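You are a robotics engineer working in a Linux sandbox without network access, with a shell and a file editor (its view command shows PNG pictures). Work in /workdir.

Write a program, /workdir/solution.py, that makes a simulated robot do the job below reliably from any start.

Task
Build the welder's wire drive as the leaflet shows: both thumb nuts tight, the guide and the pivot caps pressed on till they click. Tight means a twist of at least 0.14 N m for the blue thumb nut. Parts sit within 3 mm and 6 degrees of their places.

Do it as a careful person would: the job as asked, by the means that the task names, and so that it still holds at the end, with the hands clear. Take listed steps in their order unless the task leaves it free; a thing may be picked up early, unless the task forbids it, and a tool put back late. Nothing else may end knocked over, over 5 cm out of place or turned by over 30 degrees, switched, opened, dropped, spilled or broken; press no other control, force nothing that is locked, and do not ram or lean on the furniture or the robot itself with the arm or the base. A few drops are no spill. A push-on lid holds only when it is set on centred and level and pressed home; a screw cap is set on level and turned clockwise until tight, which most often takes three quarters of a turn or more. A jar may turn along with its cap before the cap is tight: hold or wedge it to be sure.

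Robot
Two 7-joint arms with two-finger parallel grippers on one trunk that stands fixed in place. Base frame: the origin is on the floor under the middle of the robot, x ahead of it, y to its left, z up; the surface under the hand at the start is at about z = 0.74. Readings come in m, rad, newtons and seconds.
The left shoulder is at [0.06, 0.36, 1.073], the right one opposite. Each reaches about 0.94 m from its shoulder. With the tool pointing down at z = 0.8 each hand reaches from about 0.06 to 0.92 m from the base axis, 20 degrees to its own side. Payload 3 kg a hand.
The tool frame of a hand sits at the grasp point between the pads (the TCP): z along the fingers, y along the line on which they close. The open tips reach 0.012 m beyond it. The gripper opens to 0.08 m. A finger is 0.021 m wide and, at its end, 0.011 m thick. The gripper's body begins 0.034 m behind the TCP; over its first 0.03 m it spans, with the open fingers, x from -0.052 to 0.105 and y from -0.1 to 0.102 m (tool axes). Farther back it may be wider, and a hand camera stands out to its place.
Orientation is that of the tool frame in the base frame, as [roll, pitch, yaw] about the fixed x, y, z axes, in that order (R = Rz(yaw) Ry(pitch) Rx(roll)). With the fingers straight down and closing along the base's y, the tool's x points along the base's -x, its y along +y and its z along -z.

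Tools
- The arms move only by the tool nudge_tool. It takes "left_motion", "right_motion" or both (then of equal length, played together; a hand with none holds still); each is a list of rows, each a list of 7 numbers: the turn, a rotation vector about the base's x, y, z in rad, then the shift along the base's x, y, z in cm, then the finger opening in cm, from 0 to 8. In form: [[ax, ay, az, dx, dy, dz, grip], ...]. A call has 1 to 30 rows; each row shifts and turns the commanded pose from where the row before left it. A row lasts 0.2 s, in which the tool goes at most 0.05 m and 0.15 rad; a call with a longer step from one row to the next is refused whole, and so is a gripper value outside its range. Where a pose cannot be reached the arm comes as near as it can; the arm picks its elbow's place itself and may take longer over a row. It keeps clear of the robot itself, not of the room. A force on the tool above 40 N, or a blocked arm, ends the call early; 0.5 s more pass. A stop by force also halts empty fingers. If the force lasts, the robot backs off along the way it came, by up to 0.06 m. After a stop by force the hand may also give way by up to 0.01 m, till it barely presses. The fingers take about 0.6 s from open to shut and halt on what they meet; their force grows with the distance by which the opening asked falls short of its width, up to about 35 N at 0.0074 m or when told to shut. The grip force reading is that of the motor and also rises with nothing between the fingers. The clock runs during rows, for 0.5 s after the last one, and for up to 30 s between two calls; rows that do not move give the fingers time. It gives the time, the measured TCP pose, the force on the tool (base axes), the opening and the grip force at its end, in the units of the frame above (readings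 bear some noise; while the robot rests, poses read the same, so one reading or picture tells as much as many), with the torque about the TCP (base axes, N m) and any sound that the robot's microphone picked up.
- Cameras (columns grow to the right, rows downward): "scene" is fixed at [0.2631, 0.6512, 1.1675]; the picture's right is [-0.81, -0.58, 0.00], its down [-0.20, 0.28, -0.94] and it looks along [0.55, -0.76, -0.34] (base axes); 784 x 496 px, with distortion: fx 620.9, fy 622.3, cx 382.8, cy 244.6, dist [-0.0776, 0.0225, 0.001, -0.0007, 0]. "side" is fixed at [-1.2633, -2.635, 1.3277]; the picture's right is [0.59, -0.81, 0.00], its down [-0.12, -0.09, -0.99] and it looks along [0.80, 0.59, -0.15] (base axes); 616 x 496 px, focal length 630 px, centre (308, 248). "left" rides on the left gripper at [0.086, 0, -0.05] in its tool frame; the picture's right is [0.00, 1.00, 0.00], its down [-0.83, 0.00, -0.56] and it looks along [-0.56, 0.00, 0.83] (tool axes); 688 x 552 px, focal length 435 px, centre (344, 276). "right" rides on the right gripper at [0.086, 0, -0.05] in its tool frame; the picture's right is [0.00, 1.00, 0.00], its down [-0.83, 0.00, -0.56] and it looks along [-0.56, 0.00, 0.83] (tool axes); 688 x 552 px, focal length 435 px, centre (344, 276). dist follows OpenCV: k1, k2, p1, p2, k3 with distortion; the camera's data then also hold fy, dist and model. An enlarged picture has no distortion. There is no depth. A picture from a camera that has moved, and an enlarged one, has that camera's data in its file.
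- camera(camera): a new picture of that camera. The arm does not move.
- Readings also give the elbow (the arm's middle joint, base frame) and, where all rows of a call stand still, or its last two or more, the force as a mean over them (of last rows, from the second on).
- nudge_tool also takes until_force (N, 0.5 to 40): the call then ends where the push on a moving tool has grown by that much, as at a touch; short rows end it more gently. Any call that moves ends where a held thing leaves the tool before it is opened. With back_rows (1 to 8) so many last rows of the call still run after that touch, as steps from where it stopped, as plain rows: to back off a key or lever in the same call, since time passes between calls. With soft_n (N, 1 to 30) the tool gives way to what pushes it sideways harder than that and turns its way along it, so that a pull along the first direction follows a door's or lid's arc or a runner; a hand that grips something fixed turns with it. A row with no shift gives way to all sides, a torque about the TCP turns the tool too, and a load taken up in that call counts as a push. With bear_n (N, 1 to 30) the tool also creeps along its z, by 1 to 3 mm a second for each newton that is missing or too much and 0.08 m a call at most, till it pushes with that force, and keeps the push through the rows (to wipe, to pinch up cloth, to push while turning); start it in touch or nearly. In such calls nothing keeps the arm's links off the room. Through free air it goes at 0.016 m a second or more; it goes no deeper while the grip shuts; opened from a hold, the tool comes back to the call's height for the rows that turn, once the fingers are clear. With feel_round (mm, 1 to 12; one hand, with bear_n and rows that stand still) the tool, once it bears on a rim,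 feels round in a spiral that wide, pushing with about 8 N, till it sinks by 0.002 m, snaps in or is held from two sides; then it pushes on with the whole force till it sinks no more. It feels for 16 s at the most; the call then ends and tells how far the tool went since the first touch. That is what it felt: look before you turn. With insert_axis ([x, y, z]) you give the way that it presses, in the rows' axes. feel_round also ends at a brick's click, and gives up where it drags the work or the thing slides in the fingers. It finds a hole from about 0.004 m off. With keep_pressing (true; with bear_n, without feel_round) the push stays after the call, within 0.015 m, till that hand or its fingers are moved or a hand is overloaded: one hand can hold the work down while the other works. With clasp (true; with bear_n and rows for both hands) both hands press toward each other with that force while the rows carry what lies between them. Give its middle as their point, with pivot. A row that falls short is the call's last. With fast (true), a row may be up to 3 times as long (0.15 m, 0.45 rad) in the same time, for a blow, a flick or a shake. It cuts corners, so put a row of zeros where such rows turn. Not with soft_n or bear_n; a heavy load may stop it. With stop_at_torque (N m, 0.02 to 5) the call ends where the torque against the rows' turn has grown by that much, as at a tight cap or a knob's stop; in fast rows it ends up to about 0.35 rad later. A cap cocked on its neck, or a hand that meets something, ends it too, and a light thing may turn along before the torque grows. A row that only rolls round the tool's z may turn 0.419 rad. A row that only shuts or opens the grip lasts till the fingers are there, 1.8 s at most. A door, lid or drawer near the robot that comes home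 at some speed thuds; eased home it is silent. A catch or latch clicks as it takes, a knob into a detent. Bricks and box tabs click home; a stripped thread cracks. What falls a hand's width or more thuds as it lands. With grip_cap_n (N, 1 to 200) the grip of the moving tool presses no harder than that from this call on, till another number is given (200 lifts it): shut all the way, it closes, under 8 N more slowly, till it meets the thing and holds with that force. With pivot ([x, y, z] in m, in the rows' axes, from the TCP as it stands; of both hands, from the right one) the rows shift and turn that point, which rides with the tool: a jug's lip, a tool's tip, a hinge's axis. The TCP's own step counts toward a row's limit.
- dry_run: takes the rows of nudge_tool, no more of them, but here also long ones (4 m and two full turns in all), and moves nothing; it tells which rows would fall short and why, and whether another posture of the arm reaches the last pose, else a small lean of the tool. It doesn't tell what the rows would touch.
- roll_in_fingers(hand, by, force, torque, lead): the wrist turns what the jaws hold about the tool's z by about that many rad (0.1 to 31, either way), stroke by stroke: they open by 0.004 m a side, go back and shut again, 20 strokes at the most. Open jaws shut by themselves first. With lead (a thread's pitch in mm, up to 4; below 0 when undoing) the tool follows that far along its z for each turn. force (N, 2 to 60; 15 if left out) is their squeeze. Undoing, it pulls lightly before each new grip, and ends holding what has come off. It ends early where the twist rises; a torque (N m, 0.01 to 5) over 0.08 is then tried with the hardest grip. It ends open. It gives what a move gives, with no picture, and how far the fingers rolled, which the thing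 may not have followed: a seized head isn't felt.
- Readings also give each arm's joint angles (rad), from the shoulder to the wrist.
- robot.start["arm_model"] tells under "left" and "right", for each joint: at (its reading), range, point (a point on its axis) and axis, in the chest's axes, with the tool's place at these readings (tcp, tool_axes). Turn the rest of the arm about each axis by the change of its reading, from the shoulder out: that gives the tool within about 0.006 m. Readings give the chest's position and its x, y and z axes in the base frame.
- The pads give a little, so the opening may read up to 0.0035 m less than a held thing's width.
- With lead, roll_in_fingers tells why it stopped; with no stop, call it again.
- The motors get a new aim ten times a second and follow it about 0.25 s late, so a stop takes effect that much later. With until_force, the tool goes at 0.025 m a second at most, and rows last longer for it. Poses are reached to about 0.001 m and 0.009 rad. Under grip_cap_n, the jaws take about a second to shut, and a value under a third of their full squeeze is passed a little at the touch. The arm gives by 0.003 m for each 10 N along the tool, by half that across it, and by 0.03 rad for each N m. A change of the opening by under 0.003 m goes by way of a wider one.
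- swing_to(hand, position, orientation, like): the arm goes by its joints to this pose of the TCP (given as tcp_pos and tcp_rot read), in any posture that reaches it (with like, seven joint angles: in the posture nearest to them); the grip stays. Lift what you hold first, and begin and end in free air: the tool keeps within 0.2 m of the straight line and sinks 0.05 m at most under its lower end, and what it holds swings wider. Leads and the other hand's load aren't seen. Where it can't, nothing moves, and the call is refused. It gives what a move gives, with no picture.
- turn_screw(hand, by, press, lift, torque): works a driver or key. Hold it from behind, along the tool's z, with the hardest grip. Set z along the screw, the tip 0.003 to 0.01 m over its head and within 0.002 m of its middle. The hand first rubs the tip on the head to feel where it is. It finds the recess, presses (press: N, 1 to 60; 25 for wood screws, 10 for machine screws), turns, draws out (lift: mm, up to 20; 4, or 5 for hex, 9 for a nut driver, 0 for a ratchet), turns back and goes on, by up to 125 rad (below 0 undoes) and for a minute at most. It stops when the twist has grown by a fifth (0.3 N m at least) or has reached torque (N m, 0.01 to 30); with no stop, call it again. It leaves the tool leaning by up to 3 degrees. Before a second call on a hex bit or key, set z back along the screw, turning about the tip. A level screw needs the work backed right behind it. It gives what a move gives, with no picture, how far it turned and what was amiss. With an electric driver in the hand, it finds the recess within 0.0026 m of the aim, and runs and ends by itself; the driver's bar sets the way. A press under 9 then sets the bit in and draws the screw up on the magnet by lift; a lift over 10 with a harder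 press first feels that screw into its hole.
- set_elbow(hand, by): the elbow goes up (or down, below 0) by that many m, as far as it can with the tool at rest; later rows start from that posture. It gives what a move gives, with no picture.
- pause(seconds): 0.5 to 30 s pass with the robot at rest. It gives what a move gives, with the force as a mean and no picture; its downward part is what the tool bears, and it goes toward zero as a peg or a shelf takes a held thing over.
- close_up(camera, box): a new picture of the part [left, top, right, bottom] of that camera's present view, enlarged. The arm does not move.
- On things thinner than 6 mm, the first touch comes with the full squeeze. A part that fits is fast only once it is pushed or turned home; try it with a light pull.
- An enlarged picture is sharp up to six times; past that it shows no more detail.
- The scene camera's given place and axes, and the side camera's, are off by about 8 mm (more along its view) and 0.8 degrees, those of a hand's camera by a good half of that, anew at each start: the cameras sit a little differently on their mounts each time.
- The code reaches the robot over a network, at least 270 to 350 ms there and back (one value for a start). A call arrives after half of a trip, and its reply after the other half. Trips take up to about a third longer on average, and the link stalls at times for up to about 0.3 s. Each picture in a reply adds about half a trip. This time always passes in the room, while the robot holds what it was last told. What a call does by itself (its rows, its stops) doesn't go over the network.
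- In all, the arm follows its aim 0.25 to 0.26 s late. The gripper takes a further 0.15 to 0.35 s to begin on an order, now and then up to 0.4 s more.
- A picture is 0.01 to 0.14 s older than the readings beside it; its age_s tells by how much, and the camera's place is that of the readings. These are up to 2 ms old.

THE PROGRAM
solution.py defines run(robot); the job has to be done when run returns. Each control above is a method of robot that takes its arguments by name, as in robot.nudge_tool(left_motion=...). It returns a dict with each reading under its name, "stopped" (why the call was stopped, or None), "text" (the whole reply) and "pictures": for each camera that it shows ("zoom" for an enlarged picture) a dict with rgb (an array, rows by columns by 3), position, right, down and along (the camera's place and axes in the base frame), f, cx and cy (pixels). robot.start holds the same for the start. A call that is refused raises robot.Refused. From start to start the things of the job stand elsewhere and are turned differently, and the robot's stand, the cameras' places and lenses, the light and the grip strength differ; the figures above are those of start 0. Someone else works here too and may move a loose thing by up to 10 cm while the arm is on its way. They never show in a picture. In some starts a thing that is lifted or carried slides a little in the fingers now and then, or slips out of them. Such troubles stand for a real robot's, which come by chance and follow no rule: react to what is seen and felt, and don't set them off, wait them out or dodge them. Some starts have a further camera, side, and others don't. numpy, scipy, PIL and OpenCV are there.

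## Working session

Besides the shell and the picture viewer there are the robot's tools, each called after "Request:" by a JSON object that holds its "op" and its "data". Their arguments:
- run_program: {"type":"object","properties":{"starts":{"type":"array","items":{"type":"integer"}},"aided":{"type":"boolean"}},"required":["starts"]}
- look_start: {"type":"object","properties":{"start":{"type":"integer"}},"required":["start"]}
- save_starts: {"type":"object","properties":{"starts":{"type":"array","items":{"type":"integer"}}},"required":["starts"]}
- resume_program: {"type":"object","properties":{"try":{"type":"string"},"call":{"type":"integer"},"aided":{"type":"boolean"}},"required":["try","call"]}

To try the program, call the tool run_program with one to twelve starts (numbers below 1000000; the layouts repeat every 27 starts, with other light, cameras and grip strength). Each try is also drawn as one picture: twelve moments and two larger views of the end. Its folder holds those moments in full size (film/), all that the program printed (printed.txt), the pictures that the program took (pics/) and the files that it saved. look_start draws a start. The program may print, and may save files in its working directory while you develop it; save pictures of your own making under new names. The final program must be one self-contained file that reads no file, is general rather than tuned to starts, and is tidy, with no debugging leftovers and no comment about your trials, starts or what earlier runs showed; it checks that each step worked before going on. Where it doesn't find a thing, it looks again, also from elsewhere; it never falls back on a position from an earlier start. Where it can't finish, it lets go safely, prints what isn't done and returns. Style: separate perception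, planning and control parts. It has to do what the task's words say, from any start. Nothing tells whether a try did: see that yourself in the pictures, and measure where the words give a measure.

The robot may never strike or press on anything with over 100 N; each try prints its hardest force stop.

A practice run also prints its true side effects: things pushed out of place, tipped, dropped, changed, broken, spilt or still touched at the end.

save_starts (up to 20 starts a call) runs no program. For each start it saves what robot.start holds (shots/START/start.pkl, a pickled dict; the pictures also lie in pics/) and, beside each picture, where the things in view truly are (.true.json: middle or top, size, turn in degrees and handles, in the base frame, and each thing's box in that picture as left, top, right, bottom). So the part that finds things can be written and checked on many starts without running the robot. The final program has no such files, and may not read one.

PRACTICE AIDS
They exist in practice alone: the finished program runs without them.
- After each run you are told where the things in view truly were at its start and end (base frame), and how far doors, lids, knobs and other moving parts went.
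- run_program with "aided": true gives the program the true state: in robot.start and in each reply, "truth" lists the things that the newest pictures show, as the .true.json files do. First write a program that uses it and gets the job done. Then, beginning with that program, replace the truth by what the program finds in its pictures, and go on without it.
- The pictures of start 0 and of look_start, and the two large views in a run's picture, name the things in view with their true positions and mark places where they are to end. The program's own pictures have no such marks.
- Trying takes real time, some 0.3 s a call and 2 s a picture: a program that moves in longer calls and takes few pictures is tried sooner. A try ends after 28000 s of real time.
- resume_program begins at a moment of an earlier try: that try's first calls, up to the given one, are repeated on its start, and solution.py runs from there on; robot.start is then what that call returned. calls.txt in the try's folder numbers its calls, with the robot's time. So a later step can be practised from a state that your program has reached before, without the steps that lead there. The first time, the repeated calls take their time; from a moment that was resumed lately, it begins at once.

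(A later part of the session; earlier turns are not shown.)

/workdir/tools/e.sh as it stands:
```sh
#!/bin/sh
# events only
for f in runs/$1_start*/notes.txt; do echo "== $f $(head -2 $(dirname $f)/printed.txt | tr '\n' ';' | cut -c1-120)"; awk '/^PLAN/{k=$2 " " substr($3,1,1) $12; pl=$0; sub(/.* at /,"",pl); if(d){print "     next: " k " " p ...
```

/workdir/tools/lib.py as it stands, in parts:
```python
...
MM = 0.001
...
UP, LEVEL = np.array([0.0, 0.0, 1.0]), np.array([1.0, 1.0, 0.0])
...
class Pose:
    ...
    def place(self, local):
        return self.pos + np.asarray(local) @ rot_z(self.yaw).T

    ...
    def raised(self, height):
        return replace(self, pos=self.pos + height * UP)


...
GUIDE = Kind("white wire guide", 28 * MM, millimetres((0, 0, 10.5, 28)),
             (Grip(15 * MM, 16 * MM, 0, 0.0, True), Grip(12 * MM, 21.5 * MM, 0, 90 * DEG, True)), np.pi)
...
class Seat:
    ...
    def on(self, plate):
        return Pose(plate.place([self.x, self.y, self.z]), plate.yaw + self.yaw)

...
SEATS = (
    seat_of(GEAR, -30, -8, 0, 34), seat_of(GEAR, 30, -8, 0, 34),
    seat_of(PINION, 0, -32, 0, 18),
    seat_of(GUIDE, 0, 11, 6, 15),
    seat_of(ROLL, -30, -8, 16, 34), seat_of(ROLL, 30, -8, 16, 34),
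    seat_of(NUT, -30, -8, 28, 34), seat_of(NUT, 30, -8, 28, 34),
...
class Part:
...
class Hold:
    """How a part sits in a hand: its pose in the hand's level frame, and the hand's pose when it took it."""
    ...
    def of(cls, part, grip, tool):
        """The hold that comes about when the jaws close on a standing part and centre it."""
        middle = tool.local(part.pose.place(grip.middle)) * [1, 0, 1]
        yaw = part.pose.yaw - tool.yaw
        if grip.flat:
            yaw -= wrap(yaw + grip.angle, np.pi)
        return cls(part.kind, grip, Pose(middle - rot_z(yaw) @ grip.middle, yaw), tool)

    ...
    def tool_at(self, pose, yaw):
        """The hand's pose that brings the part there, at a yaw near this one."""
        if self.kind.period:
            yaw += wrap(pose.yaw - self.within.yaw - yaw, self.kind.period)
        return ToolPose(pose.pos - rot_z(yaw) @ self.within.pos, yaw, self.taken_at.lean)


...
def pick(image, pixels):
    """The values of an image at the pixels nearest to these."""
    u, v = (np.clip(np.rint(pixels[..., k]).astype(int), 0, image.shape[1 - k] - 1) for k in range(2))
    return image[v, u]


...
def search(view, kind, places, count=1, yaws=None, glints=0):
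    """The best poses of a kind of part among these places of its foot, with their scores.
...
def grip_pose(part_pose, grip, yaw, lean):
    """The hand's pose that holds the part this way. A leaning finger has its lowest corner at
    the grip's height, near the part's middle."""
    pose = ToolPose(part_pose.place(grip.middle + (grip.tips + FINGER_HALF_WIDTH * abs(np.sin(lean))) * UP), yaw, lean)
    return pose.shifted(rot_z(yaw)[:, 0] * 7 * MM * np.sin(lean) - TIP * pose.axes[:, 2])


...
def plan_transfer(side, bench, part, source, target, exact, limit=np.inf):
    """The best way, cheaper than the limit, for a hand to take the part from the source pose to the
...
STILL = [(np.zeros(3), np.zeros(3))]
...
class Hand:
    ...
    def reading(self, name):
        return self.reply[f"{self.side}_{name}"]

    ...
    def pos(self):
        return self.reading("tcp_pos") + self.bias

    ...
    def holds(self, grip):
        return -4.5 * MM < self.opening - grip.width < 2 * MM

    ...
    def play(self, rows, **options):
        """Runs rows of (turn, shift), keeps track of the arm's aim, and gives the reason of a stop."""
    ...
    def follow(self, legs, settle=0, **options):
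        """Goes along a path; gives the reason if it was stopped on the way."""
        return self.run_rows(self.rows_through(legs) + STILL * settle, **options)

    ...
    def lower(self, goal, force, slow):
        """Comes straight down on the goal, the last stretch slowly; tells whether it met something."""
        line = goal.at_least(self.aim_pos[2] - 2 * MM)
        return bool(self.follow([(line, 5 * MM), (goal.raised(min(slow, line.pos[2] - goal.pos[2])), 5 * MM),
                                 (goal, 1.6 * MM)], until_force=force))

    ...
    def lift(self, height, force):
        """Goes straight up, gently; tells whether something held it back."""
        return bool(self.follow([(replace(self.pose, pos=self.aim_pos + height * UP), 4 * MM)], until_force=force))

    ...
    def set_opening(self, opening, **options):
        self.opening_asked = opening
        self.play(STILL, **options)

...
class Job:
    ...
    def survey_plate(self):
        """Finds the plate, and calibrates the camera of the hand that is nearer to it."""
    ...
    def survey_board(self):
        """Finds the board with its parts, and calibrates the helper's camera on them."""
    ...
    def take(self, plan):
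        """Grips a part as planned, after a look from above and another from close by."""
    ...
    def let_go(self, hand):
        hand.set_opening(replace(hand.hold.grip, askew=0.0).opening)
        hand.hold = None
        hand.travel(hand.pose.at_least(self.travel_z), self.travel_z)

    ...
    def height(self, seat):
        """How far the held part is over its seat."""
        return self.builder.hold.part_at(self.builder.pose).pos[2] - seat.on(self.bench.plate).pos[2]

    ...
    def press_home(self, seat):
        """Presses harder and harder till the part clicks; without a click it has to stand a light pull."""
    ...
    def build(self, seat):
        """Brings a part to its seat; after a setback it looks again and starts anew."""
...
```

```bash
cd /workdir && sh tools/e.sh 028; grep -n "PLAN cap" -A22 runs/028_start324/notes.txt | grep -v "^.*-pic\|locate" | tail -42 | cut -c1-210; ls runs/028_start324/film
```

```text
== runs/028_start317/notes.txt 
 guide l0: SETBACK the white wire guide has turned in the fingers line 283
 next: guide l0 [ 665. -115. 788.] to [763. 213. 792.] 
 nut r0: SETBACK the blue thumb nut isn't where it was line 533
 next: nut r0 [ 726. -148. 784.] to [677. -89. 760.] 
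== runs/028_start318/notes.txt 
== runs/028_start319/notes.txt 
 DROP gear l0 [750. 9. 774.] to [778. 261. 786.] stop p[703.6 181.6 817.1] line 158
 next: gear l0 [670. 10. 774.] to [778. 261. 786.] 
== runs/028_start320/notes.txt 
 guide l0: SETBACK the white wire guide isn't where it was line 251
 next: guide l0 [686. -71. 789.] to [665. 291. 793.] 
 arm l20: SETBACK the red pressure arm isn't where it was line 568
 next: arm l16 [837. 52. 788.] to [622. -81. 761.] 
== runs/028_start321/notes.txt 
== runs/028_start322/notes.txt 
== runs/028_start323/notes.txt 
 DROP gear l4 [771. -11. 775.] to [831. 195. 786.] stop p[823.1 79.1 815.8] line 190
 next: gear l4 [790. 22. 775.] to [831. 195. 786.] 
 DROP cap l8 [ 628. -152. 778.] to [867. 235. 826.] stop p[818.4 69.7 815.3] line 763
 next: cap l8 [771. 15. 778.] to [867. 235. 826.] 
== runs/028_start324/notes.txt 
 POP/CRACK line 286
 arm l0: SETBACK the red pressure arm isn't where it was line 674
 next: arm l0 [681. -4. 764.] to [832. 208. 802.] 
== runs/028_start325/notes.txt 
 nut l0: SETBACK the blue thumb nut isn't where it was line 439
 next: nut r0 [ 687. -152. 783.] to [ 624. -149. 759.] 
== runs/028_start326/notes.txt 
 gear r0: SETBACK the black roll gear isn't where it was line 173
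 next: gear r0 [ 778. -120. 775.] to [665. -61. 760.] 
 DROP arm r0 [ 801. -206. 784.] to [ 608. -145. 760.] stop p[ 608. -144.4 797.4] line 638
 next: arm l0 [ 651. -146. 784.] to [685. 252. 802.] 
 DROP arm r12 [ 838. -104. 786.] to [ 650. -169. 760.] stop p[ 789.9 -131.9 800.2] line 721
 next: arm r16 [ 839. -101. 787.] to [ 650. -169. 760.] 
== runs/028_start327/notes.txt 
 DROP roll l4 [ 658. -175. 775.] to [632. 242. 802.] stop p[643.2 -31. 790.1] line 272
 next: roll l0 [ 653. -115. 774.] to [632. 242. 802.] 
 DROP arm r8 [ 839. -102. 787.] to [663. -73. 760.] stop p[674.2 -91. 800.6] line 591
 next: arm l0 [703. -60. 784.] to [623. 297. 802.] 
== runs/028_start328/notes.txt 
 DROP arm l0 [647. -98. 784.] to [612. 284. 802.] stop p[685.6 229.8 830.2] line 606
 next: arm l0 [686. 172. 765.] to [ 644. -110. 760.] 
 cap l0: SETBACK the yellow pivot cap isn't where it was line 699
 next: cap l4 [755. -32. 778.] to [759. 311. 826.] 
775-play l t914.1 p[738.3  -2.  777.2] y-20 F[-0.6, 0.5, 0.1] M[0.04, 0.01, 0.0] o16.5 g44.7  {} [ 0.8  -0.77 -0.01]
777-hold [ -1.14   0.   -17.13] 20.43
778-path [790, 793, 813, 816, 816, 816, 839, 851, 865, 865, 865]
779-play l t918.5 p[687.4 169.1 865.6] y-20 F[0.1, -0.8, 0.6] M[0.01, -0.03, -0.01] o16.5 g44.6  {} [-0.72  0.33  0.2 ]
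781-platescore 0.16
782-plate score 2 [0, 3]
783-plate [-0.01 -0.15  0.  ] -0.04
785-slide 0.00 0.00 0.91
786-play l t923.7 p[688.4 168.4 843.8] y-20 F[-0.2, 0.5, 0.4] M[0.0, 0.0, -0.02] o16.5 g45.3 stopped in row 14 (left hand): the force on the tool changed by as much as was asked; the commanded pose now lies on 
787-height 0.40 off [ 0.29 -0.27]
788-play l t926.2 p[688.3 168.3 842.8] y-20 F[-0.2, 0.3, 0.7] M[0.04, -0.03, -0.01] o16.5 g44.8 heard: snap stopped in row 8 (left hand): the force on the tool changed by as much as was asked; the commanded pos
--
798:PLAN cap right cost 0.0 w18 askew 0 seat False lean 0 yaw 30->30 at [ 790. -171.  777.] to [737.  -4. 760.]  
799-play l t934.0 p[481.  411.4 981.6] y0 F[0.2, -0.1, -1.0] M[-0.02, -0.01, 0.01] o26.7 g0.0  {} [ 1.04  1.37 -1.4 ]
800-play r t937.4 p[ 789.9 -170.9  882.1] y30 F[0.5, 0.4, -0.9] M[0.0, 0.01, -0.02] o26.9 g0.1  {} [ 0.22  0.2  -0.15]
803-play r t942.1 p[ 790.4 -170.8  809.3] y30 F[-0.2, -0.4, 0.2] M[0.04, 0.01, 0.01] o26.9 g0.0  {'until_force': 5} [ 0.35 -0.32 -1.03]
806-play r t945.2 p[ 790.8 -171.   776.5] y30 F[0.3, 0.2, 0.0] M[0.0, -0.01, 0.0] o26.9 g0.0  {'until_force': 5} [ 0.79 -0.47 -0.8 ]
807-play r t946.5 p[ 790.9 -171.   776.7] y30 F[-0.2, 0.0, -0.7] M[0.02, -0.01, -0.01] o16.6 g45.4  {} [ 0.65 -0.33 -0.36]
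809-hold [ -0.45   0.   -15.9 ] -30.00
810-path [789, 789, 789, 789, 789, 789, 789, 789, 789, 789]
811-play r t950.4 p[737.8  -4.  789.3] y30 F[-0.4, -0.1, 0.5] M[0.03, 0.01, 0.01] o16.6 g45.3  {} [ 0.25 -0.14  0.1 ]
813-slide 0.00 0.00 0.90
814-play r t954.3 p[738.   -4.7 775.5] y30 F[-0.1, -0.1, 0.5] M[-0.01, -0.02, 0.01] o16.6 g44.9 stopped in row 10 (right hand): the force on the tool changed by as much as was asked; the commanded pose now lies
815-set down [ 0.45 -0.84 -0.7 ]
816-play r t956.1 p[738.   -4.7 775.5] y30 F[0.2, 0.0, 0.4] M[0.03, -0.01, 0.02] o26.9 g0.0  {} [0. 0. 0.]
817-play r t958.6 p[737.3  -3.7 882.3] y30 F[-0.8, -0.4, 0.0] M[0.04, -0.01, 0.0] o26.9 g0.1  {} [-0.7  1.   0. ]
818:PLAN cap left cost 0.0 w18 askew 0 seat True lean 0 yaw -10->-10 at [738.  -5. 777.] to [832. 208. 826.]  
819-play r t962.5 p[ 480.  -408.5  983.3] y0 F[0.6, -0.6, 0.0] M[0.03, -0.01, 0.01] o26.9 g0.1  {} [0.02 1.53 0.3 ]
820-play l t966.5 p[738.1  -6.3 880.6] y-10 F[0.4, 0.0, 0.0] M[0.03, -0.04, -0.02] o26.7 g0.1  {} [ 0.5  -1.43 -1.7 ]
823-play l t971.0 p[739.6  -2.8 809.9] y-10 F[-0.5, -0.1, -0.4] M[0.02, -0.03, -0.01] o26.7 g0.0  {'until_force': 5} [ 1.17 -0.24 -0.4 ]
826-play l t974.0 p[739.6  -2.7 777.1] y-10 F[-0.2, -0.6, 0.4] M[0.02, 0.02, -0.02] o26.7 g0.0  {'until_force': 5} [ 1.17 -0.14 -0.2 ]
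827-play l t975.9 p[739.5  -2.6 776.6] y-10 F[-0.2, 0.3, -0.2] M[0.05, 0.0, 0.0] o16.5 g44.5  {} [ 0.72  0.   -0.64]
829-hold [ -1.06  -0.   -16.4 ] 9.89
830-path [789, 789, 793, 813, 813, 813, 815, 815, 829, 839, 839, 860, 864, 864, 864]
831-play l t981.3 p[832.2 209.1 863.8] y-10 F[0.5, 0.2, 0.5] M[0.05, 0.0, -0.04] o16.5 g44.7  {} [-0.79  1.14 -0.9 ]
833-platescore 0.51
834-plate score 2 [1, 2]
835-plate [0.28 0.07 0.  ] 0.00
837-slide 0.00 0.00 0.85
838-play l t986.5 p[833.5 207.8 843.9] y-10 F[-1.1, -0.4, 0.9] M[-0.02, 0.04, -0.01] o16.5 g45.0 stopped in row 14 (left hand): the force on the tool changed by as much as was asked; the commanded pose now lies
839-height 1.23 off [ 0.26 -0.14]
840-play l t989.2 p[833.6 207.4 842.7] y-10 F[1.1, 0.3, 0.1] M[0.02, 0.01, 0.0] o16.5 g45.2 heard: snap stopped in row 9 (left hand): the force on the tool changed by as much as was asked; the commanded pose no
00_0s.png
01_46s.png
02_88s.png
03_140s.png
04_179s.png
05_250s.png
06_314s.png
07_439s.png
08_542s.png
09_747s.png
10_875s.png
11_999s.png
```

View /workdir/runs/028_start324/film.png

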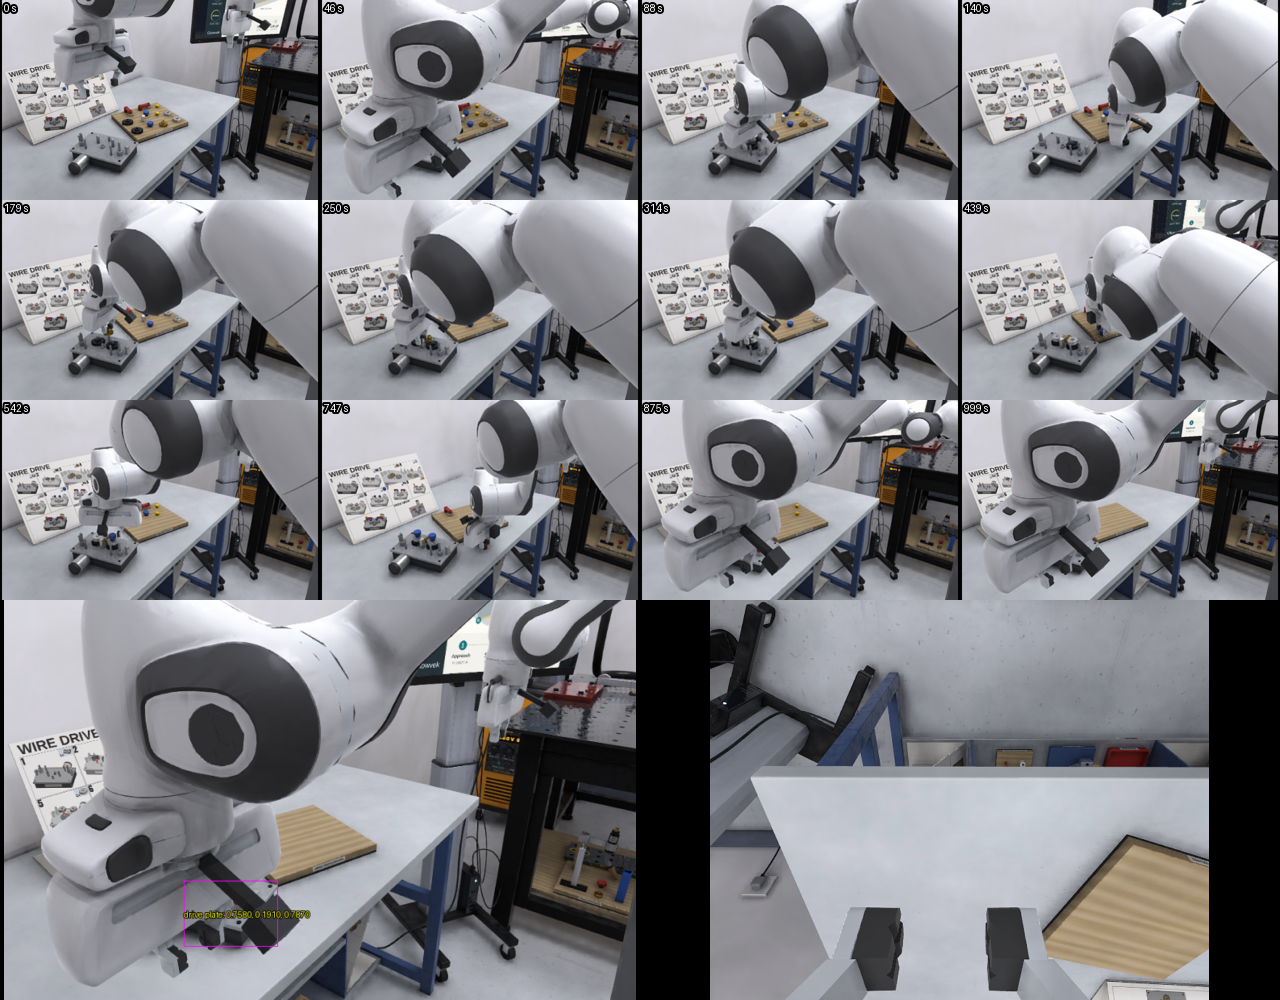

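```bash
cd /workdir && sed -n 268,300p runs/028_start324/notes.txt | cut -c1-330; sed -n 788,797p runs/028_start324/notes.txt | cut -c1-200; tail -12 runs/028_start324/notes.txt | cut -c1-200; grep -c "heard: pop\|heard:.*pop" runs/0{14,15,16,20,21,25,27,28}_start*/notes.txt | grep -v ":0"; ls runs/028_start324/pics | tail -4
```

```text
pic 41 left
locate guide 0.86 [0.  2.4 0. ]
play l t236.8 p[738.6  -0.6 809.5] y30 F[-0.1, -0.1, 0.0] M[-0.06, -0.09, -0.01] o23.8 g0.2  {'until_force': 5} [ 0.37  0.15 -0.77]
pic 42 left
locate guide 0.74 [0. 0. 0.]
play l t239.3 p[738.   -1.2 786.8] y30 F[-0.3, -0.1, -0.1] M[-0.01, -0.05, 0.0] o23.8 g0.1  {'until_force': 5} [-0.23 -0.43 -1.47]
play l t240.8 p[738.2  -0.9 786.8] y30 F[-0.1, 0.9, -0.2] M[0.0, -0.02, 0.0] o14.0 g44.6  {} [ 0.04 -0.   -1.03]
pic 43 left
hold [  0.06   0.   -26.93] 0.00
path [800, 800, 800, 811, 826, 836, 847, 847, 847, 847, 847]
play l t244.9 p[763.6 175.5 847. ] y16 F[-0.3, -0.2, 0.8] M[0.01, -0.02, 0.01] o13.8 g45.1  {} [-0.21 -0.18 -0.2 ]
pic 44 left
platescore 0.30
plate score 0.15 []
pic 45 left
slide 2.00 -4.00 0.64
play l t250.3 p[764.1 175.1 821.4] y16 F[0.3, 0.1, -1.6] M[-0.03, 0.04, -0.02] o13.8 g44.7 heard: snap stopped in row 15 (left hand): the force on the tool changed by as much as was asked; the commanded pose now lies on the row's line, as far along as the tool got {'until_force': 4} [ 0.24 -0.55  3.13]
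height 0.13 off [ 0.24 -0.55]
play l t251.7 p[763.9 175.1 822.2] y15 F[-0.1, -0.4, 0.0] M[-0.01, 0.04, -0.03] o23.6 g0.1 heard: pop {} [-0.2  0.   0.8]
play l t253.8 p[764.3 176.2 883.3] y15 F[0.7, 0.3, -0.2] M[0.0, 0.0, 0.02] o23.6 g0.0  {} [0.4  1.1  0.96]
pic 46 left
plate score 0.15 []
play l t256.5 p[676.1 190.4 999.2] y-16 F[-0.5, 0.7, 0.3] M[-0.03, 0.03, 0.01] o23.6 g0.1  {} [-0.13  0.34 -1.34]
pic 47 left
plate score 4 [0, 1, 2, 3]
plate [0.02 0.04 0.  ] -0.00
pic 48 left
seat score 0.84
SEEN guide 1.60 0.00
PLAN roll right cost 0.0 w36 askew 0 seat False lean 0 yaw 30->30 at [ 755. -203.  774.] to [738.  -4. 760.]  
play l t260.7 p[478.8 409.3 983.3] y0 F[0.4, 0.0, -0.3] M[0.05, 0.0, -0.01] o23.6 g0.0  {} [-1.2  -0.66  0.27]
play r t264.0 p[ 754.8 -203.3  883.9] y30 F[0.0, -0.4, -0.2] M[0.02, 0.02, 0.01] o44.8 g0.1  {} [ 0.08 -0.54  1.57]
pic 49 right
play l t926.2 p[688.3 168.3 842.8] y-20 F[-0.2, 0.3, 0.7] M[0.04, -0.03, -0.01] o16.5 g44.8 heard: snap stopped in row 8 (left hand): the force on the tool changed by as much as was asked; the command
pressed -0.60
play l t928.0 p[687.6 168.9 842.9] y-20 F[-0.7, 0.6, -1.1] M[0.01, 0.01, 0.01] o26.7 g0.1  {} [-0.7  0.6  0.1]
play l t929.7 p[686.8 169.8 881.3] y-20 F[-0.3, 0.0, 0.7] M[0.05, 0.01, 0.02] o26.7 g0.1  {} [-0.8   0.9  -0.97]
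pic 129 left
plate score 3 [0, 2, 3]
plate [0.07 0.06 0.  ] -0.00
pic 130 left
seat score 0.77
SEEN cap 0.40 0.00
play l t989.2 p[833.6 207.4 842.7] y-10 F[1.1, 0.3, 0.1] M[0.02, 0.01, 0.0] o16.5 g45.2 heard: snap stopped in row 9 (left hand): the force on the tool changed by as much as was asked; the commanded p
pressed 0.03
play l t990.6 p[833.  207.9 842. ] y-10 F[0.9, 0.5, 0.1] M[0.01, -0.01, 0.01] o26.5 g0.1  {} [-0.6  0.5 -0.7]
play l t992.2 p[832.2 208.  881.6] y-10 F[0.2, -0.1, 0.8] M[-0.01, 0.02, -0.02] o26.5 g0.1  {} [-0.8   0.1  -0.67]
pic 140 left
plate score 2 [1, 2]
plate [-0.13  0.11  0.  ] 0.01
pic 141 left
seat score 0.83
SEEN cap 0.40 0.00
play l t997.1 p[480.3 410.2 982.1] y0 F[-0.6, -0.3, 0.5] M[-0.01, 0.03, -0.01] o26.5 g0.0  {} [ 0.29  0.18 -0.93]
play r t998.5 p[ 480.  -408.5  983.2] y0 F[0.8, -0.9, 0.4] M[-0.01, 0.01, -0.01] o26.9 g0.1  {} [0.02 1.53 0.2 ]
runs/015_start150/notes.txt:1
runs/015_start151/notes.txt:1
runs/028_start324/notes.txt:1
490_left.json
490_left.png
491_zoom.json
491_zoom.png
```

```bash
cd /workdir && python3 - <<'E'
import glob,re
rows=[]
for f in sorted(glob.glob('runs/0[12][0-9]_start*/notes.txt')):
    r=int(f[5:8])
    if r not in (14,15,16,20,21,25,27,28): continue
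    L=open(f).read().split('\n'); kind=None; slide=None
    for i,l in enumerate(L):
        if l.startswith('PLAN'): kind=l.split()[1]
        if l.startswith('slide'): slide=l[6:]
        if l.startswith('play') and re.search(r'heard: [a-z, ]*(snap|pop)',l):
            z=float(re.search(r'p\[([^]]*)\]',l).group(1).split()[2]); F=re.search(r'F\[([^]]*)\]',l).group(1)
            uf=re.search(r"\{[^}]*\}",l).group(0)
            nxt=[m for m in L[i+1:i+5] if m.startswith('play')][0]
            z2=float(re.search(r'p\[([^]]*)\]',nxt).group(1).split()[2])
            seen=[m for m in L[i+1:i+25] if m.startswith('SEEN')][:1]
            rows.append((f[5:17],kind,re.search(r'heard: (\w+(, \w+)*)',l).group(1),uf,float(F.split(',')[2]),round(z2-z,1),slide,seen and seen[0].split()[2]))
import collections
print(collections.Counter((r[1],r[2],r[3]) for r in rows))
for r in rows:
    if r[5]>0.6 or 'pop' in r[2] or r[4]<-1.5 or ("4}" in r[3]) or (r[7] and r[7]!='None' and float(r[7])>1.0): print(*r)
E
```

```text
Counter({('cap', 'snap', "{'until_force': 16}"): 119, ('guide', 'snap', "{'until_force': 4}"): 52, ('cap', 'snap', "{'bear_n': 10, 'feel_round': 3, 'insert_axis': [0, 0, -1]}"): 30, ('guide', 'snap', "{'bear_n': 10, 'feel_round': 3, 'insert_axis': [0, 0, -1]}"): 13, ('guide', 'snap', "{'until_force': 16}"): 13, ('guide', 'pop', '{}'): 2, ('nut', 'pop', '{}'): 1, ('cap', 'snap', "{'until_force': 24}"): 1})
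014_start29/ guide snap {'until_force': 4} -2.7 0.3 0.00 0.00 0.69 0.00
014_start49/ guide snap {'until_force': 4} -1.0 1.1 0.00 2.00 0.64 0.00
014_start53/ guide snap {'until_force': 4} -0.8 0.7 0.00 0.00 0.72 0.00
015_start138 guide snap {'until_force': 4} -2.7 0.4 0.00 0.00 0.68 0.40
015_start141 guide snap {'until_force': 4} -2.4 0.4 0.00 0.00 0.78 -0.40
015_start142 guide snap {'until_force': 4} -0.1 0.5 1.75 0.00 0.63 -0.80
015_start147 guide snap {'until_force': 4} 0.2 0.2 0.00 0.00 0.78 -0.40
015_start148 guide snap {'until_force': 4} -0.4 1.1 0.00 0.00 0.69 -0.40
015_start150 guide snap {'until_force': 4} -3.1 0.6 0.00 2.00 0.67 0.80
015_start150 guide pop {} -0.5 61.1 0.00 2.00 0.67 0.80
015_start151 guide snap {'until_force': 4} 0.6 0.0 0.00 0.00 0.64 0.00
015_start151 nut pop {} -0.1 -0.2 0.00 0.00 0.59 0.00
016_start142 guide snap {'until_force': 4} -1.4 1.2 0.00 -2.00 0.76 -0.80
016_start145 guide snap {'until_force': 4} -1.5 1.2 0.00 0.00 0.70 0.00
016_start147 guide snap {'until_force': 4} -1.6 1.2 0.00 -2.00 0.74 -0.40
016_start9/n guide snap {'until_force': 4} -1.1 1.1 0.00 0.00 0.62 0.00
020_start208 guide snap {'until_force': 4} 0.1 0.0 0.25 -2.00 0.70 -0.40
020_start209 guide snap {'until_force': 4} -1.6 1.1 0.00 0.00 0.62 -0.40
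020_start210 guide snap {'until_force': 4} -3.2 0.5 0.00 0.00 0.64 0.40
020_start212 guide snap {'until_force': 4} -0.9 0.0 1.00 0.00 0.69 -0.40
020_start218 guide snap {'until_force': 4} -1.7 0.5 0.00 0.00 0.59 -0.40
020_start219 guide snap {'until_force': 4} -2.8 1.4 0.00 0.00 0.79 -0.40
020_start220 guide snap {'until_force': 4} -2.1 0.9 0.00 0.00 0.75 0.40
021_start216 guide snap {'until_force': 4} 0.7 -0.1 0.00 0.00 0.70 -0.40
021_start244 guide snap {'until_force': 4} -3.8 0.9 0.00 0.00 0.73 0.00
021_start248 guide snap {'until_force': 4} -1.6 0.6 0.00 -2.00 0.55 0.40
021_start249 guide snap {'until_force': 4} -0.5 0.6 0.00 0.00 0.69 0.00
021_start250 guide snap {'until_force': 4} -2.8 1.4 0.00 0.00 0.81 0.00
021_start251 guide snap {'until_force': 4} -0.9 0.5 0.00 0.00 0.63 -0.40
021_start252 guide snap {'until_force': 4} -1.9 1.3 0.00 0.00 0.60 0.00
021_start255 guide snap {'until_force': 4} -2.2 1.0 0.25 -2.00 0.54 -0.40
021_start256 guide snap {'until_force': 4} -2.3 0.3 0.00 0.00 0.62 0.40
025_start270 guide snap {'until_force': 4} 0.3 1.0 0.00 0.00 0.65 0.00
025_start283 guide snap {'until_force': 4} -1.3 0.8 0.00 0.00 0.61 -0.40
025_start284 guide snap {'until_force': 4} -1.8 1.1 0.00 0.00 0.66 0.00
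025_start287 cap snap {'until_force': 16} -2.0 0.2 0.00 0.00 0.76 0.40
025_start287 cap snap {'until_force': 24} 19.8 0.0 -0.25 -2.00 0.89 -0.40
025_start288 guide snap {'until_force': 4} -2.6 1.1 0.00 0.00 0.49 -0.40
025_start295 guide snap {'until_force': 4} -0.7 0.9 0.00 0.00 0.61 0.00
025_start296 guide snap {'until_force': 4} 0.2 -0.3 -0.25 -2.00 0.66 0.40
027_start298 guide snap {'until_force': 4} 0.1 0.1 0.00 0.00 0.64 0.40
027_start304 guide snap {'until_force': 4} -0.7 1.1 0.00 0.00 0.76 -0.40
027_start308 guide snap {'until_force': 4} -1.8 0.7 0.25 -2.00 0.53 0.00
027_start309 guide snap {'until_force': 4} -3.4 0.5 0.25 -4.00 0.58 0.00
027_start316 guide snap {'until_force': 4} -3.0 0.2 0.00 0.00 0.61 -0.40
028_start317 guide snap {'until_force': 4} -0.9 0.2 -0.25 -2.00 0.64 -0.40
028_start318 guide snap {'until_force': 4} -1.0 0.4 0.00 0.00 0.66 -0.40
028_start320 guide snap {'until_force': 4} -1.4 0.4 0.00 0.00 0.56 -0.40
028_start321 guide snap {'until_force': 4} -1.9 1.1 0.00 -4.00 0.61 -0.40
028_start322 guide snap {'until_force': 4} -2.0 0.6 0.00 0.00 0.71 0.00
028_start322 cap snap {'until_force': 16} 0.8 -0.2 0.00 -2.00 0.86 1.20
028_start323 guide snap {'until_force': 4} -2.2 -0.2 0.00 -2.00 0.70 0.40
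028_start324 guide snap {'until_force': 4} -1.6 0.8 2.00 -4.00 0.64 1.60
028_start324 guide pop {} 0.0 61.1 2.00 -4.00 0.64 1.60
028_start325 guide snap {'until_force': 4} -1.7 1.2 0.00 0.00 0.67 -0.40
028_start326 guide snap {'until_force': 4} -1.3 0.5 0.00 -2.00 0.67 0.40
028_start327 guide snap {'until_force': 4} -2.4 0.5 0.00 -2.00 0.67 -0.40
028_start328 guide snap {'until_force': 4} -2.2 0.7 0.00 -2.00 0.63 -0.40
```

```bash
cd /workdir && for s in 150 151; do grep -n -B8 -A10 "heard:.*pop" runs/015_start$s/notes.txt | grep -v "pic \|plate\|locate" | cut -c1-250; echo; done
```

```text
253-play l t240.0 p[730.4 258.  882.1] y-20 F[0.4, -0.1, -0.4] M[-0.01, -0.03, -0.02] o13.8 g39.8  {} [-0.57  1.04  0.11]
258-slide 0.00 2.00 0.67
259-play l t247.6 p[730.5 256.4 820.3] y-20 F[1.8, -1.2, -3.1] M[0.01, 0.07, 0.04] o13.8 g39.9 heard: snap stopped in row 22 (left hand): the force on the tool changed by as much as was asked; the commanded pose now lies on the row's line, as far alo
260-height -0.02 off [-0.47 -0.54]
261:play l t249.0 p[730.9 257.1 820.9] y-20 F[0.7, -0.2, -0.5] M[0.0, -0.02, -0.02] o23.8 g0.0 heard: pop {} [0.4 0.7 0.6]
262-play l t251.1 p[731.9 257.6 882. ] y-20 F[-0.1, 0.2, -0.3] M[0.01, 0.01, -0.03] o23.8 g0.1  {} [ 1.    0.5  -0.01]
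267-seat score 0.86
268-SEEN guide 0.80
269-PLAN roll right cost 0.0 w36 askew 0 seat False lean 0 yaw 20->20 at [ 711. -246.  774.] to [ 663. -107.  760.]
270-play l t256.0 p[480.5 409.6 983.6] y0 F[0.2, 0.8, 0.0] M[-0.03, -0.01, 0.0] o23.8 g0.0  {} [ 0.47 -0.44  0.6 ]
271-play r t258.9 p[ 710.8 -245.7  881.1] y20 F[0.4, 0.4, 0.2] M[0.0, 0.02, 0.0] o45.3 g0.0  {} [ 0.23  0.26 -0.93]

394-play l t490.1 p[814.  252.4 834.9] y-198 F[0.5, -0.8, -0.3] M[0.01, -0.05, -0.02] o35.5 g0.0  {} [-0.1  0.1 -0.1]
395-play l t497.0 p[815.9 251.8 835.1] y29 F[-0.2, 0.1, 0.8] M[-0.01, 0.0, -0.03] o35.5 g0.1  {} [ 2.74 -0.98 -1.32]
396-play l t499.8 p[815.8 252.5 833.7] y96 F[0.0, -0.1, 0.1] M[-0.05, 0.0, -0.03] o35.5 g0.1  {} [ 2.09 -0.12 -2.76]
397-play l t501.2 p[814.2 252.2 833.9] y96 F[-5.4, 0.1, 1.5] M[0.02, 0.07, 0.0] o24.8 g26.1  {} [-0.14 -0.38 -1.73]
398-play l t508.0 p[814.  252.3 833.3] y-130 F[-6.0, -1.9, 2.8] M[-0.03, -0.03, 0.01] o24.8 g25.8  {'stop_at_torque': 0.15, 'bear_n': 3} [-0.3  -0.17 -1.18]
399-play l t510.6 p[814.  252.3 833. ] y-198 F[-6.7, 0.1, 2.8] M[0.08, 0.02, 0.01] o24.8 g26.1  {'stop_at_torque': 0.15, 'bear_n': 3} [ 0.    0.   -0.11]
400-turned 1761.55 1.02 off [ 1.07 -0.26]
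401-play l t512.5 p[814.  252.4 833. ] y-198 F[-0.2, -0.5, -0.2] M[-0.01, -0.01, 0.0] o34.6 g0.1  {} [0.  0.1 0. ]
402:play l t519.5 p[815.7 252.  835.4] y29 F[-0.1, -0.1, -0.1] M[0.0, 0.0, 0.0] o34.6 g0.0 heard: pop {} [ 2.74 -0.73  0.06]
403-play l t522.2 p[815.2 251.6 835.2] y97 F[0.2, 0.4, 0.4] M[0.01, -0.01, -0.05] o34.6 g0.1  {} [ 1.73 -1.04 -0.86]
404-play l t523.8 p[814.4 251.4 835.2] y96 F[-3.2, 0.1, 1.2] M[-0.01, 0.07, 0.0] o24.5 g25.9  {} [ 0.41 -0.92 -0.6 ]
405-play l t528.6 p[813.7 252.9 834.9] y-38 F[-0.8, 0.8, -0.5] M[0.04, -0.06, -0.08] o24.5 g25.9 stopped in row 19 (left hand): the torque grew by the amount asked; the commanded pose is now the measured one {'stop_at_torque': 0.15, 'bear_n': 3} [-0.
406-turned 1895.51 0.81 off [1.01 0.39]
407-play l t530.0 p[813.7 252.9 834.9] y-40 F[-0.4, -0.3, 0.5] M[-0.02, 0.01, 0.2] o24.5 g25.8  {} [0.   0.   0.01]
408-torque 0.20 -39.60
409-play l t531.5 p[813.7 252.9 834.9] y-42 F[-0.5, 0.5, -0.6] M[-0.01, 0.03, 0.26] o24.5 g26.2  {} [0.   0.   0.01]
410-torque 0.26 -42.01
411-play l t532.9 p[813.7 252.9 834.9] y-45 F[-0.4, -0.6, -0.2] M[0.02, 0.03, 0.23] o24.5 g26.3  {} [0.   0.   0.02]
412-torque 0.23 -44.64
```

```bash
cd /workdir && grep -n " 24[0-9]\.[0-9] s\| 25[0-4]\.[0-9] s" runs/028_start324/calls.txt; grep -n " 24[0-9]\.[0-9] s" runs/015_start150/calls.txt
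cat > solution.py <<'E'
import numpy as np
def show(tag,r):
    print(tag,r['time_s'],np.round(np.array(r['left_tcp_pos'])*1000,1),r['left_contact_force'],r['left_moment'],r['left_opening'],[l for l in r['text'].split('\n') if l.startswith('heard')],r['stopped'])
def run(robot):
    show('start',robot.start)
    show('open',robot.nudge_tool(left_motion=[[0,0,0,0,0,0,2.4]]))
    show('rest',robot.pause(seconds=1))
E
```

```text
106:106 240.8 s nudge_tool
107:107 241.2 s close_up
108:108 244.9 s nudge_tool
109:109 245.3 s camera
110:110 246.0 s close_up
111:111 250.3 s nudge_tool
112:112 251.7 s nudge_tool
113:113 253.8 s nudge_tool
114:114 254.2 s camera
98:98 240.0 s nudge_tool
99:99 240.3 s camera
100:100 241.0 s close_up
101:101 247.6 s nudge_tool
102:102 249.0 s nudge_tool
```

Request:
{"op": "resume_program", "data": {"try": "028_start324", "call": 111}}

```text
start 324: the program ran to its end; ended at 246 s after 2 calls; force stops 0; side effects: none; picture: runs/029_start324/film.png
truly, at the start (base frame, m): drive plate middle [0.759, 0.191, 0.787], turned 15.0 degrees; brass pinion middle [0.714, -0.11, 0.77], turned 173.0 degrees; black roll gear middle [0.768, -0.007, 0.768], turned 96.0 degrees; silver feed roll middle [0.69, -0.179, 0.766], turned -110.0 degrees; red pressure arm middle [0.906, -0.103, 0.773], turned 160.0 degrees; black roll gear middle [0.848, -0.035, 0.768], turned 145.0 degrees; silver feed roll middle [0.756, -0.202, 0.766], turned -110.0 degrees; red pressure arm middle [0.88, -0.187, 0.773], turned -110.0 degrees; blue thumb nut middle [0.753, -0.072, 0.77], turned -114.0 degrees; yellow pivot cap middle [0.791, -0.17, 0.767], turned 147.0 degrees; blue thumb nut middle [0.83, -0.138, 0.77], turned -110.0 degrees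; yellow pivot cap middle [0.839, -0.235, 0.767], turned -74.0 degrees; white wire guide middle [0.803, -0.088, 0.774], turned 19.0 degrees
truly, at the end (base frame, m): drive plate middle [0.759, 0.191, 0.787], turned 15.0 degrees; brass pinion middle [0.714, -0.11, 0.77], turned 173.0 degrees; black roll gear middle [0.74, 0.148, 0.794], turned 96.0 degrees; silver feed roll middle [0.69, -0.179, 0.766], turned -110.0 degrees; red pressure arm middle [0.906, -0.103, 0.773], turned 160.0 degrees; black roll gear middle [0.798, 0.164, 0.794], turned 154.0 degrees; silver feed roll middle [0.756, -0.202, 0.766], turned -110.0 degrees; red pressure arm middle [0.88, -0.187, 0.773], turned -110.0 degrees; blue thumb nut middle [0.753, -0.072, 0.77], turned -114.0 degrees; yellow pivot cap middle [0.791, -0.17, 0.767], turned 147.0 degrees; blue thumb nut middle [0.83, -0.138, 0.77], turned -110.0 degrees; yellow pivot cap middle [0.839, -0.235, 0.767], turned -74.0 degrees; white wire guide middle [0.764, 0.174, 0.807], turned 19.0 degrees; drive parts board middle [0.805, -0.124, 0.75], turned -110.0 degrees; drive leaflet middle [1.115, 0.069, 0.873], turned -96.0 degrees
start 242.5 [765.3 174.  828.3] [0.2, -1.3, 1.2] [-0.04, 0.01, -0.04] 0.0137 [] stopped in row 15 (left hand): the force on the tool changed by as much as was asked; the commanded pose now lies on the row's line, as far along as the tool got
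open 244.4 [765.1 174.9 828.2] [-0.3, 0.6, 0.9] [-0.01, 0.0, -0.01] 0.0236 [] None
rest 246.3 [765.1 174.9 828.3] [0.5, 0.2, -0.4] [0.0, -0.02, 0.01] 0.0236 [] None
```

```bash
cd /workdir && cat > tools/poptest.py <<'E'


def run(robot):
    job = Job(robot); job.survey_plate(); job.survey_board()
    seat = SEATS[3]; bench = job.bench; hand = job.builder; rng = np.random.default_rng(1)
    job.build(seat)
    bench.fitted.remove(seat)
    part = Part(GUIDE, seat.on(bench.plate)); bench.loose.append(part)
    plan = plan_transfer(hand.side, bench, part, part.pose, seat.on(bench.plate), True)
    job.take(plan); hold = hand.hold; grip = hold.grip
    def heard(): return ' '.join(l[7:] for l in hand.reply['text'].splitlines() if l.startswith('heard'))
    for cycle in range(45):
        # pull off in small steps
        pulls = []
        for k in range(12):
            hand.play([(np.zeros(3), 0.7 * MM * UP)] + STILL * 2); pulls.append(hand.reading('contact_force')[2])
            if 'pop' in heard() or job.height(seat) > 2.5 * MM: break
        pulled = (heard(), np.round(pulls, 1).tolist())
        hand.lift(3 * MM, force=15); hand.clicked = False
        if not hand.holds(grip): print('lost'); break
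        target = seat.on(bench.plate); target.pos[:2] += rng.uniform(-0.6, 0.6, 2) * MM
        goal = hand.hold.tool_at(target, plan.place.yaw).raised(-3 * MM)
        hand.lower(goal, force=4, slow=12 * MM); first = hand.clicked
        variant = cycle % 3
        if variant and hand.clicked:
            if variant == 1: hand.follow([(hand.pose.raised(-16 * MM), 1.6 * MM)], until_force=16)
            else: hand.play(STILL * 4, bear_n=5, keep_pressing=True)
        if not hand.clicked:
            try: job.press_home(seat)
            except Setback as s: print('setback', s)
        F = hand.reading('contact_force'); z = hand.pos[2]; h = job.height(seat); c = hand.clicked
        hand.set_opening(grip.opening); at_open = heard(); dz = hand.pos[2] - z
        print(cycle, 'variant', variant, 'first', first, 'clicked', c, 'F', F, f'h {h/MM:.1f} dz {dz/MM:.1f} OPEN[{at_open}] pull', pulled)
        pose = grip_pose(seat.on(bench.plate), grip, plan.place.yaw, plan.pick.lean)
        hand.follow([(pose, 2 * MM)], settle=1); hand.set_opening(0.0)
        if heard(): print('   at regrip', heard())
        hand.hold = Hold.of(Part(GUIDE, seat.on(bench.plate)), grip, hand.pose)
    job.let_go(hand)
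E
cat tools/lib.py tools/poptest.py > solution.py
```

```text
(no output)
```

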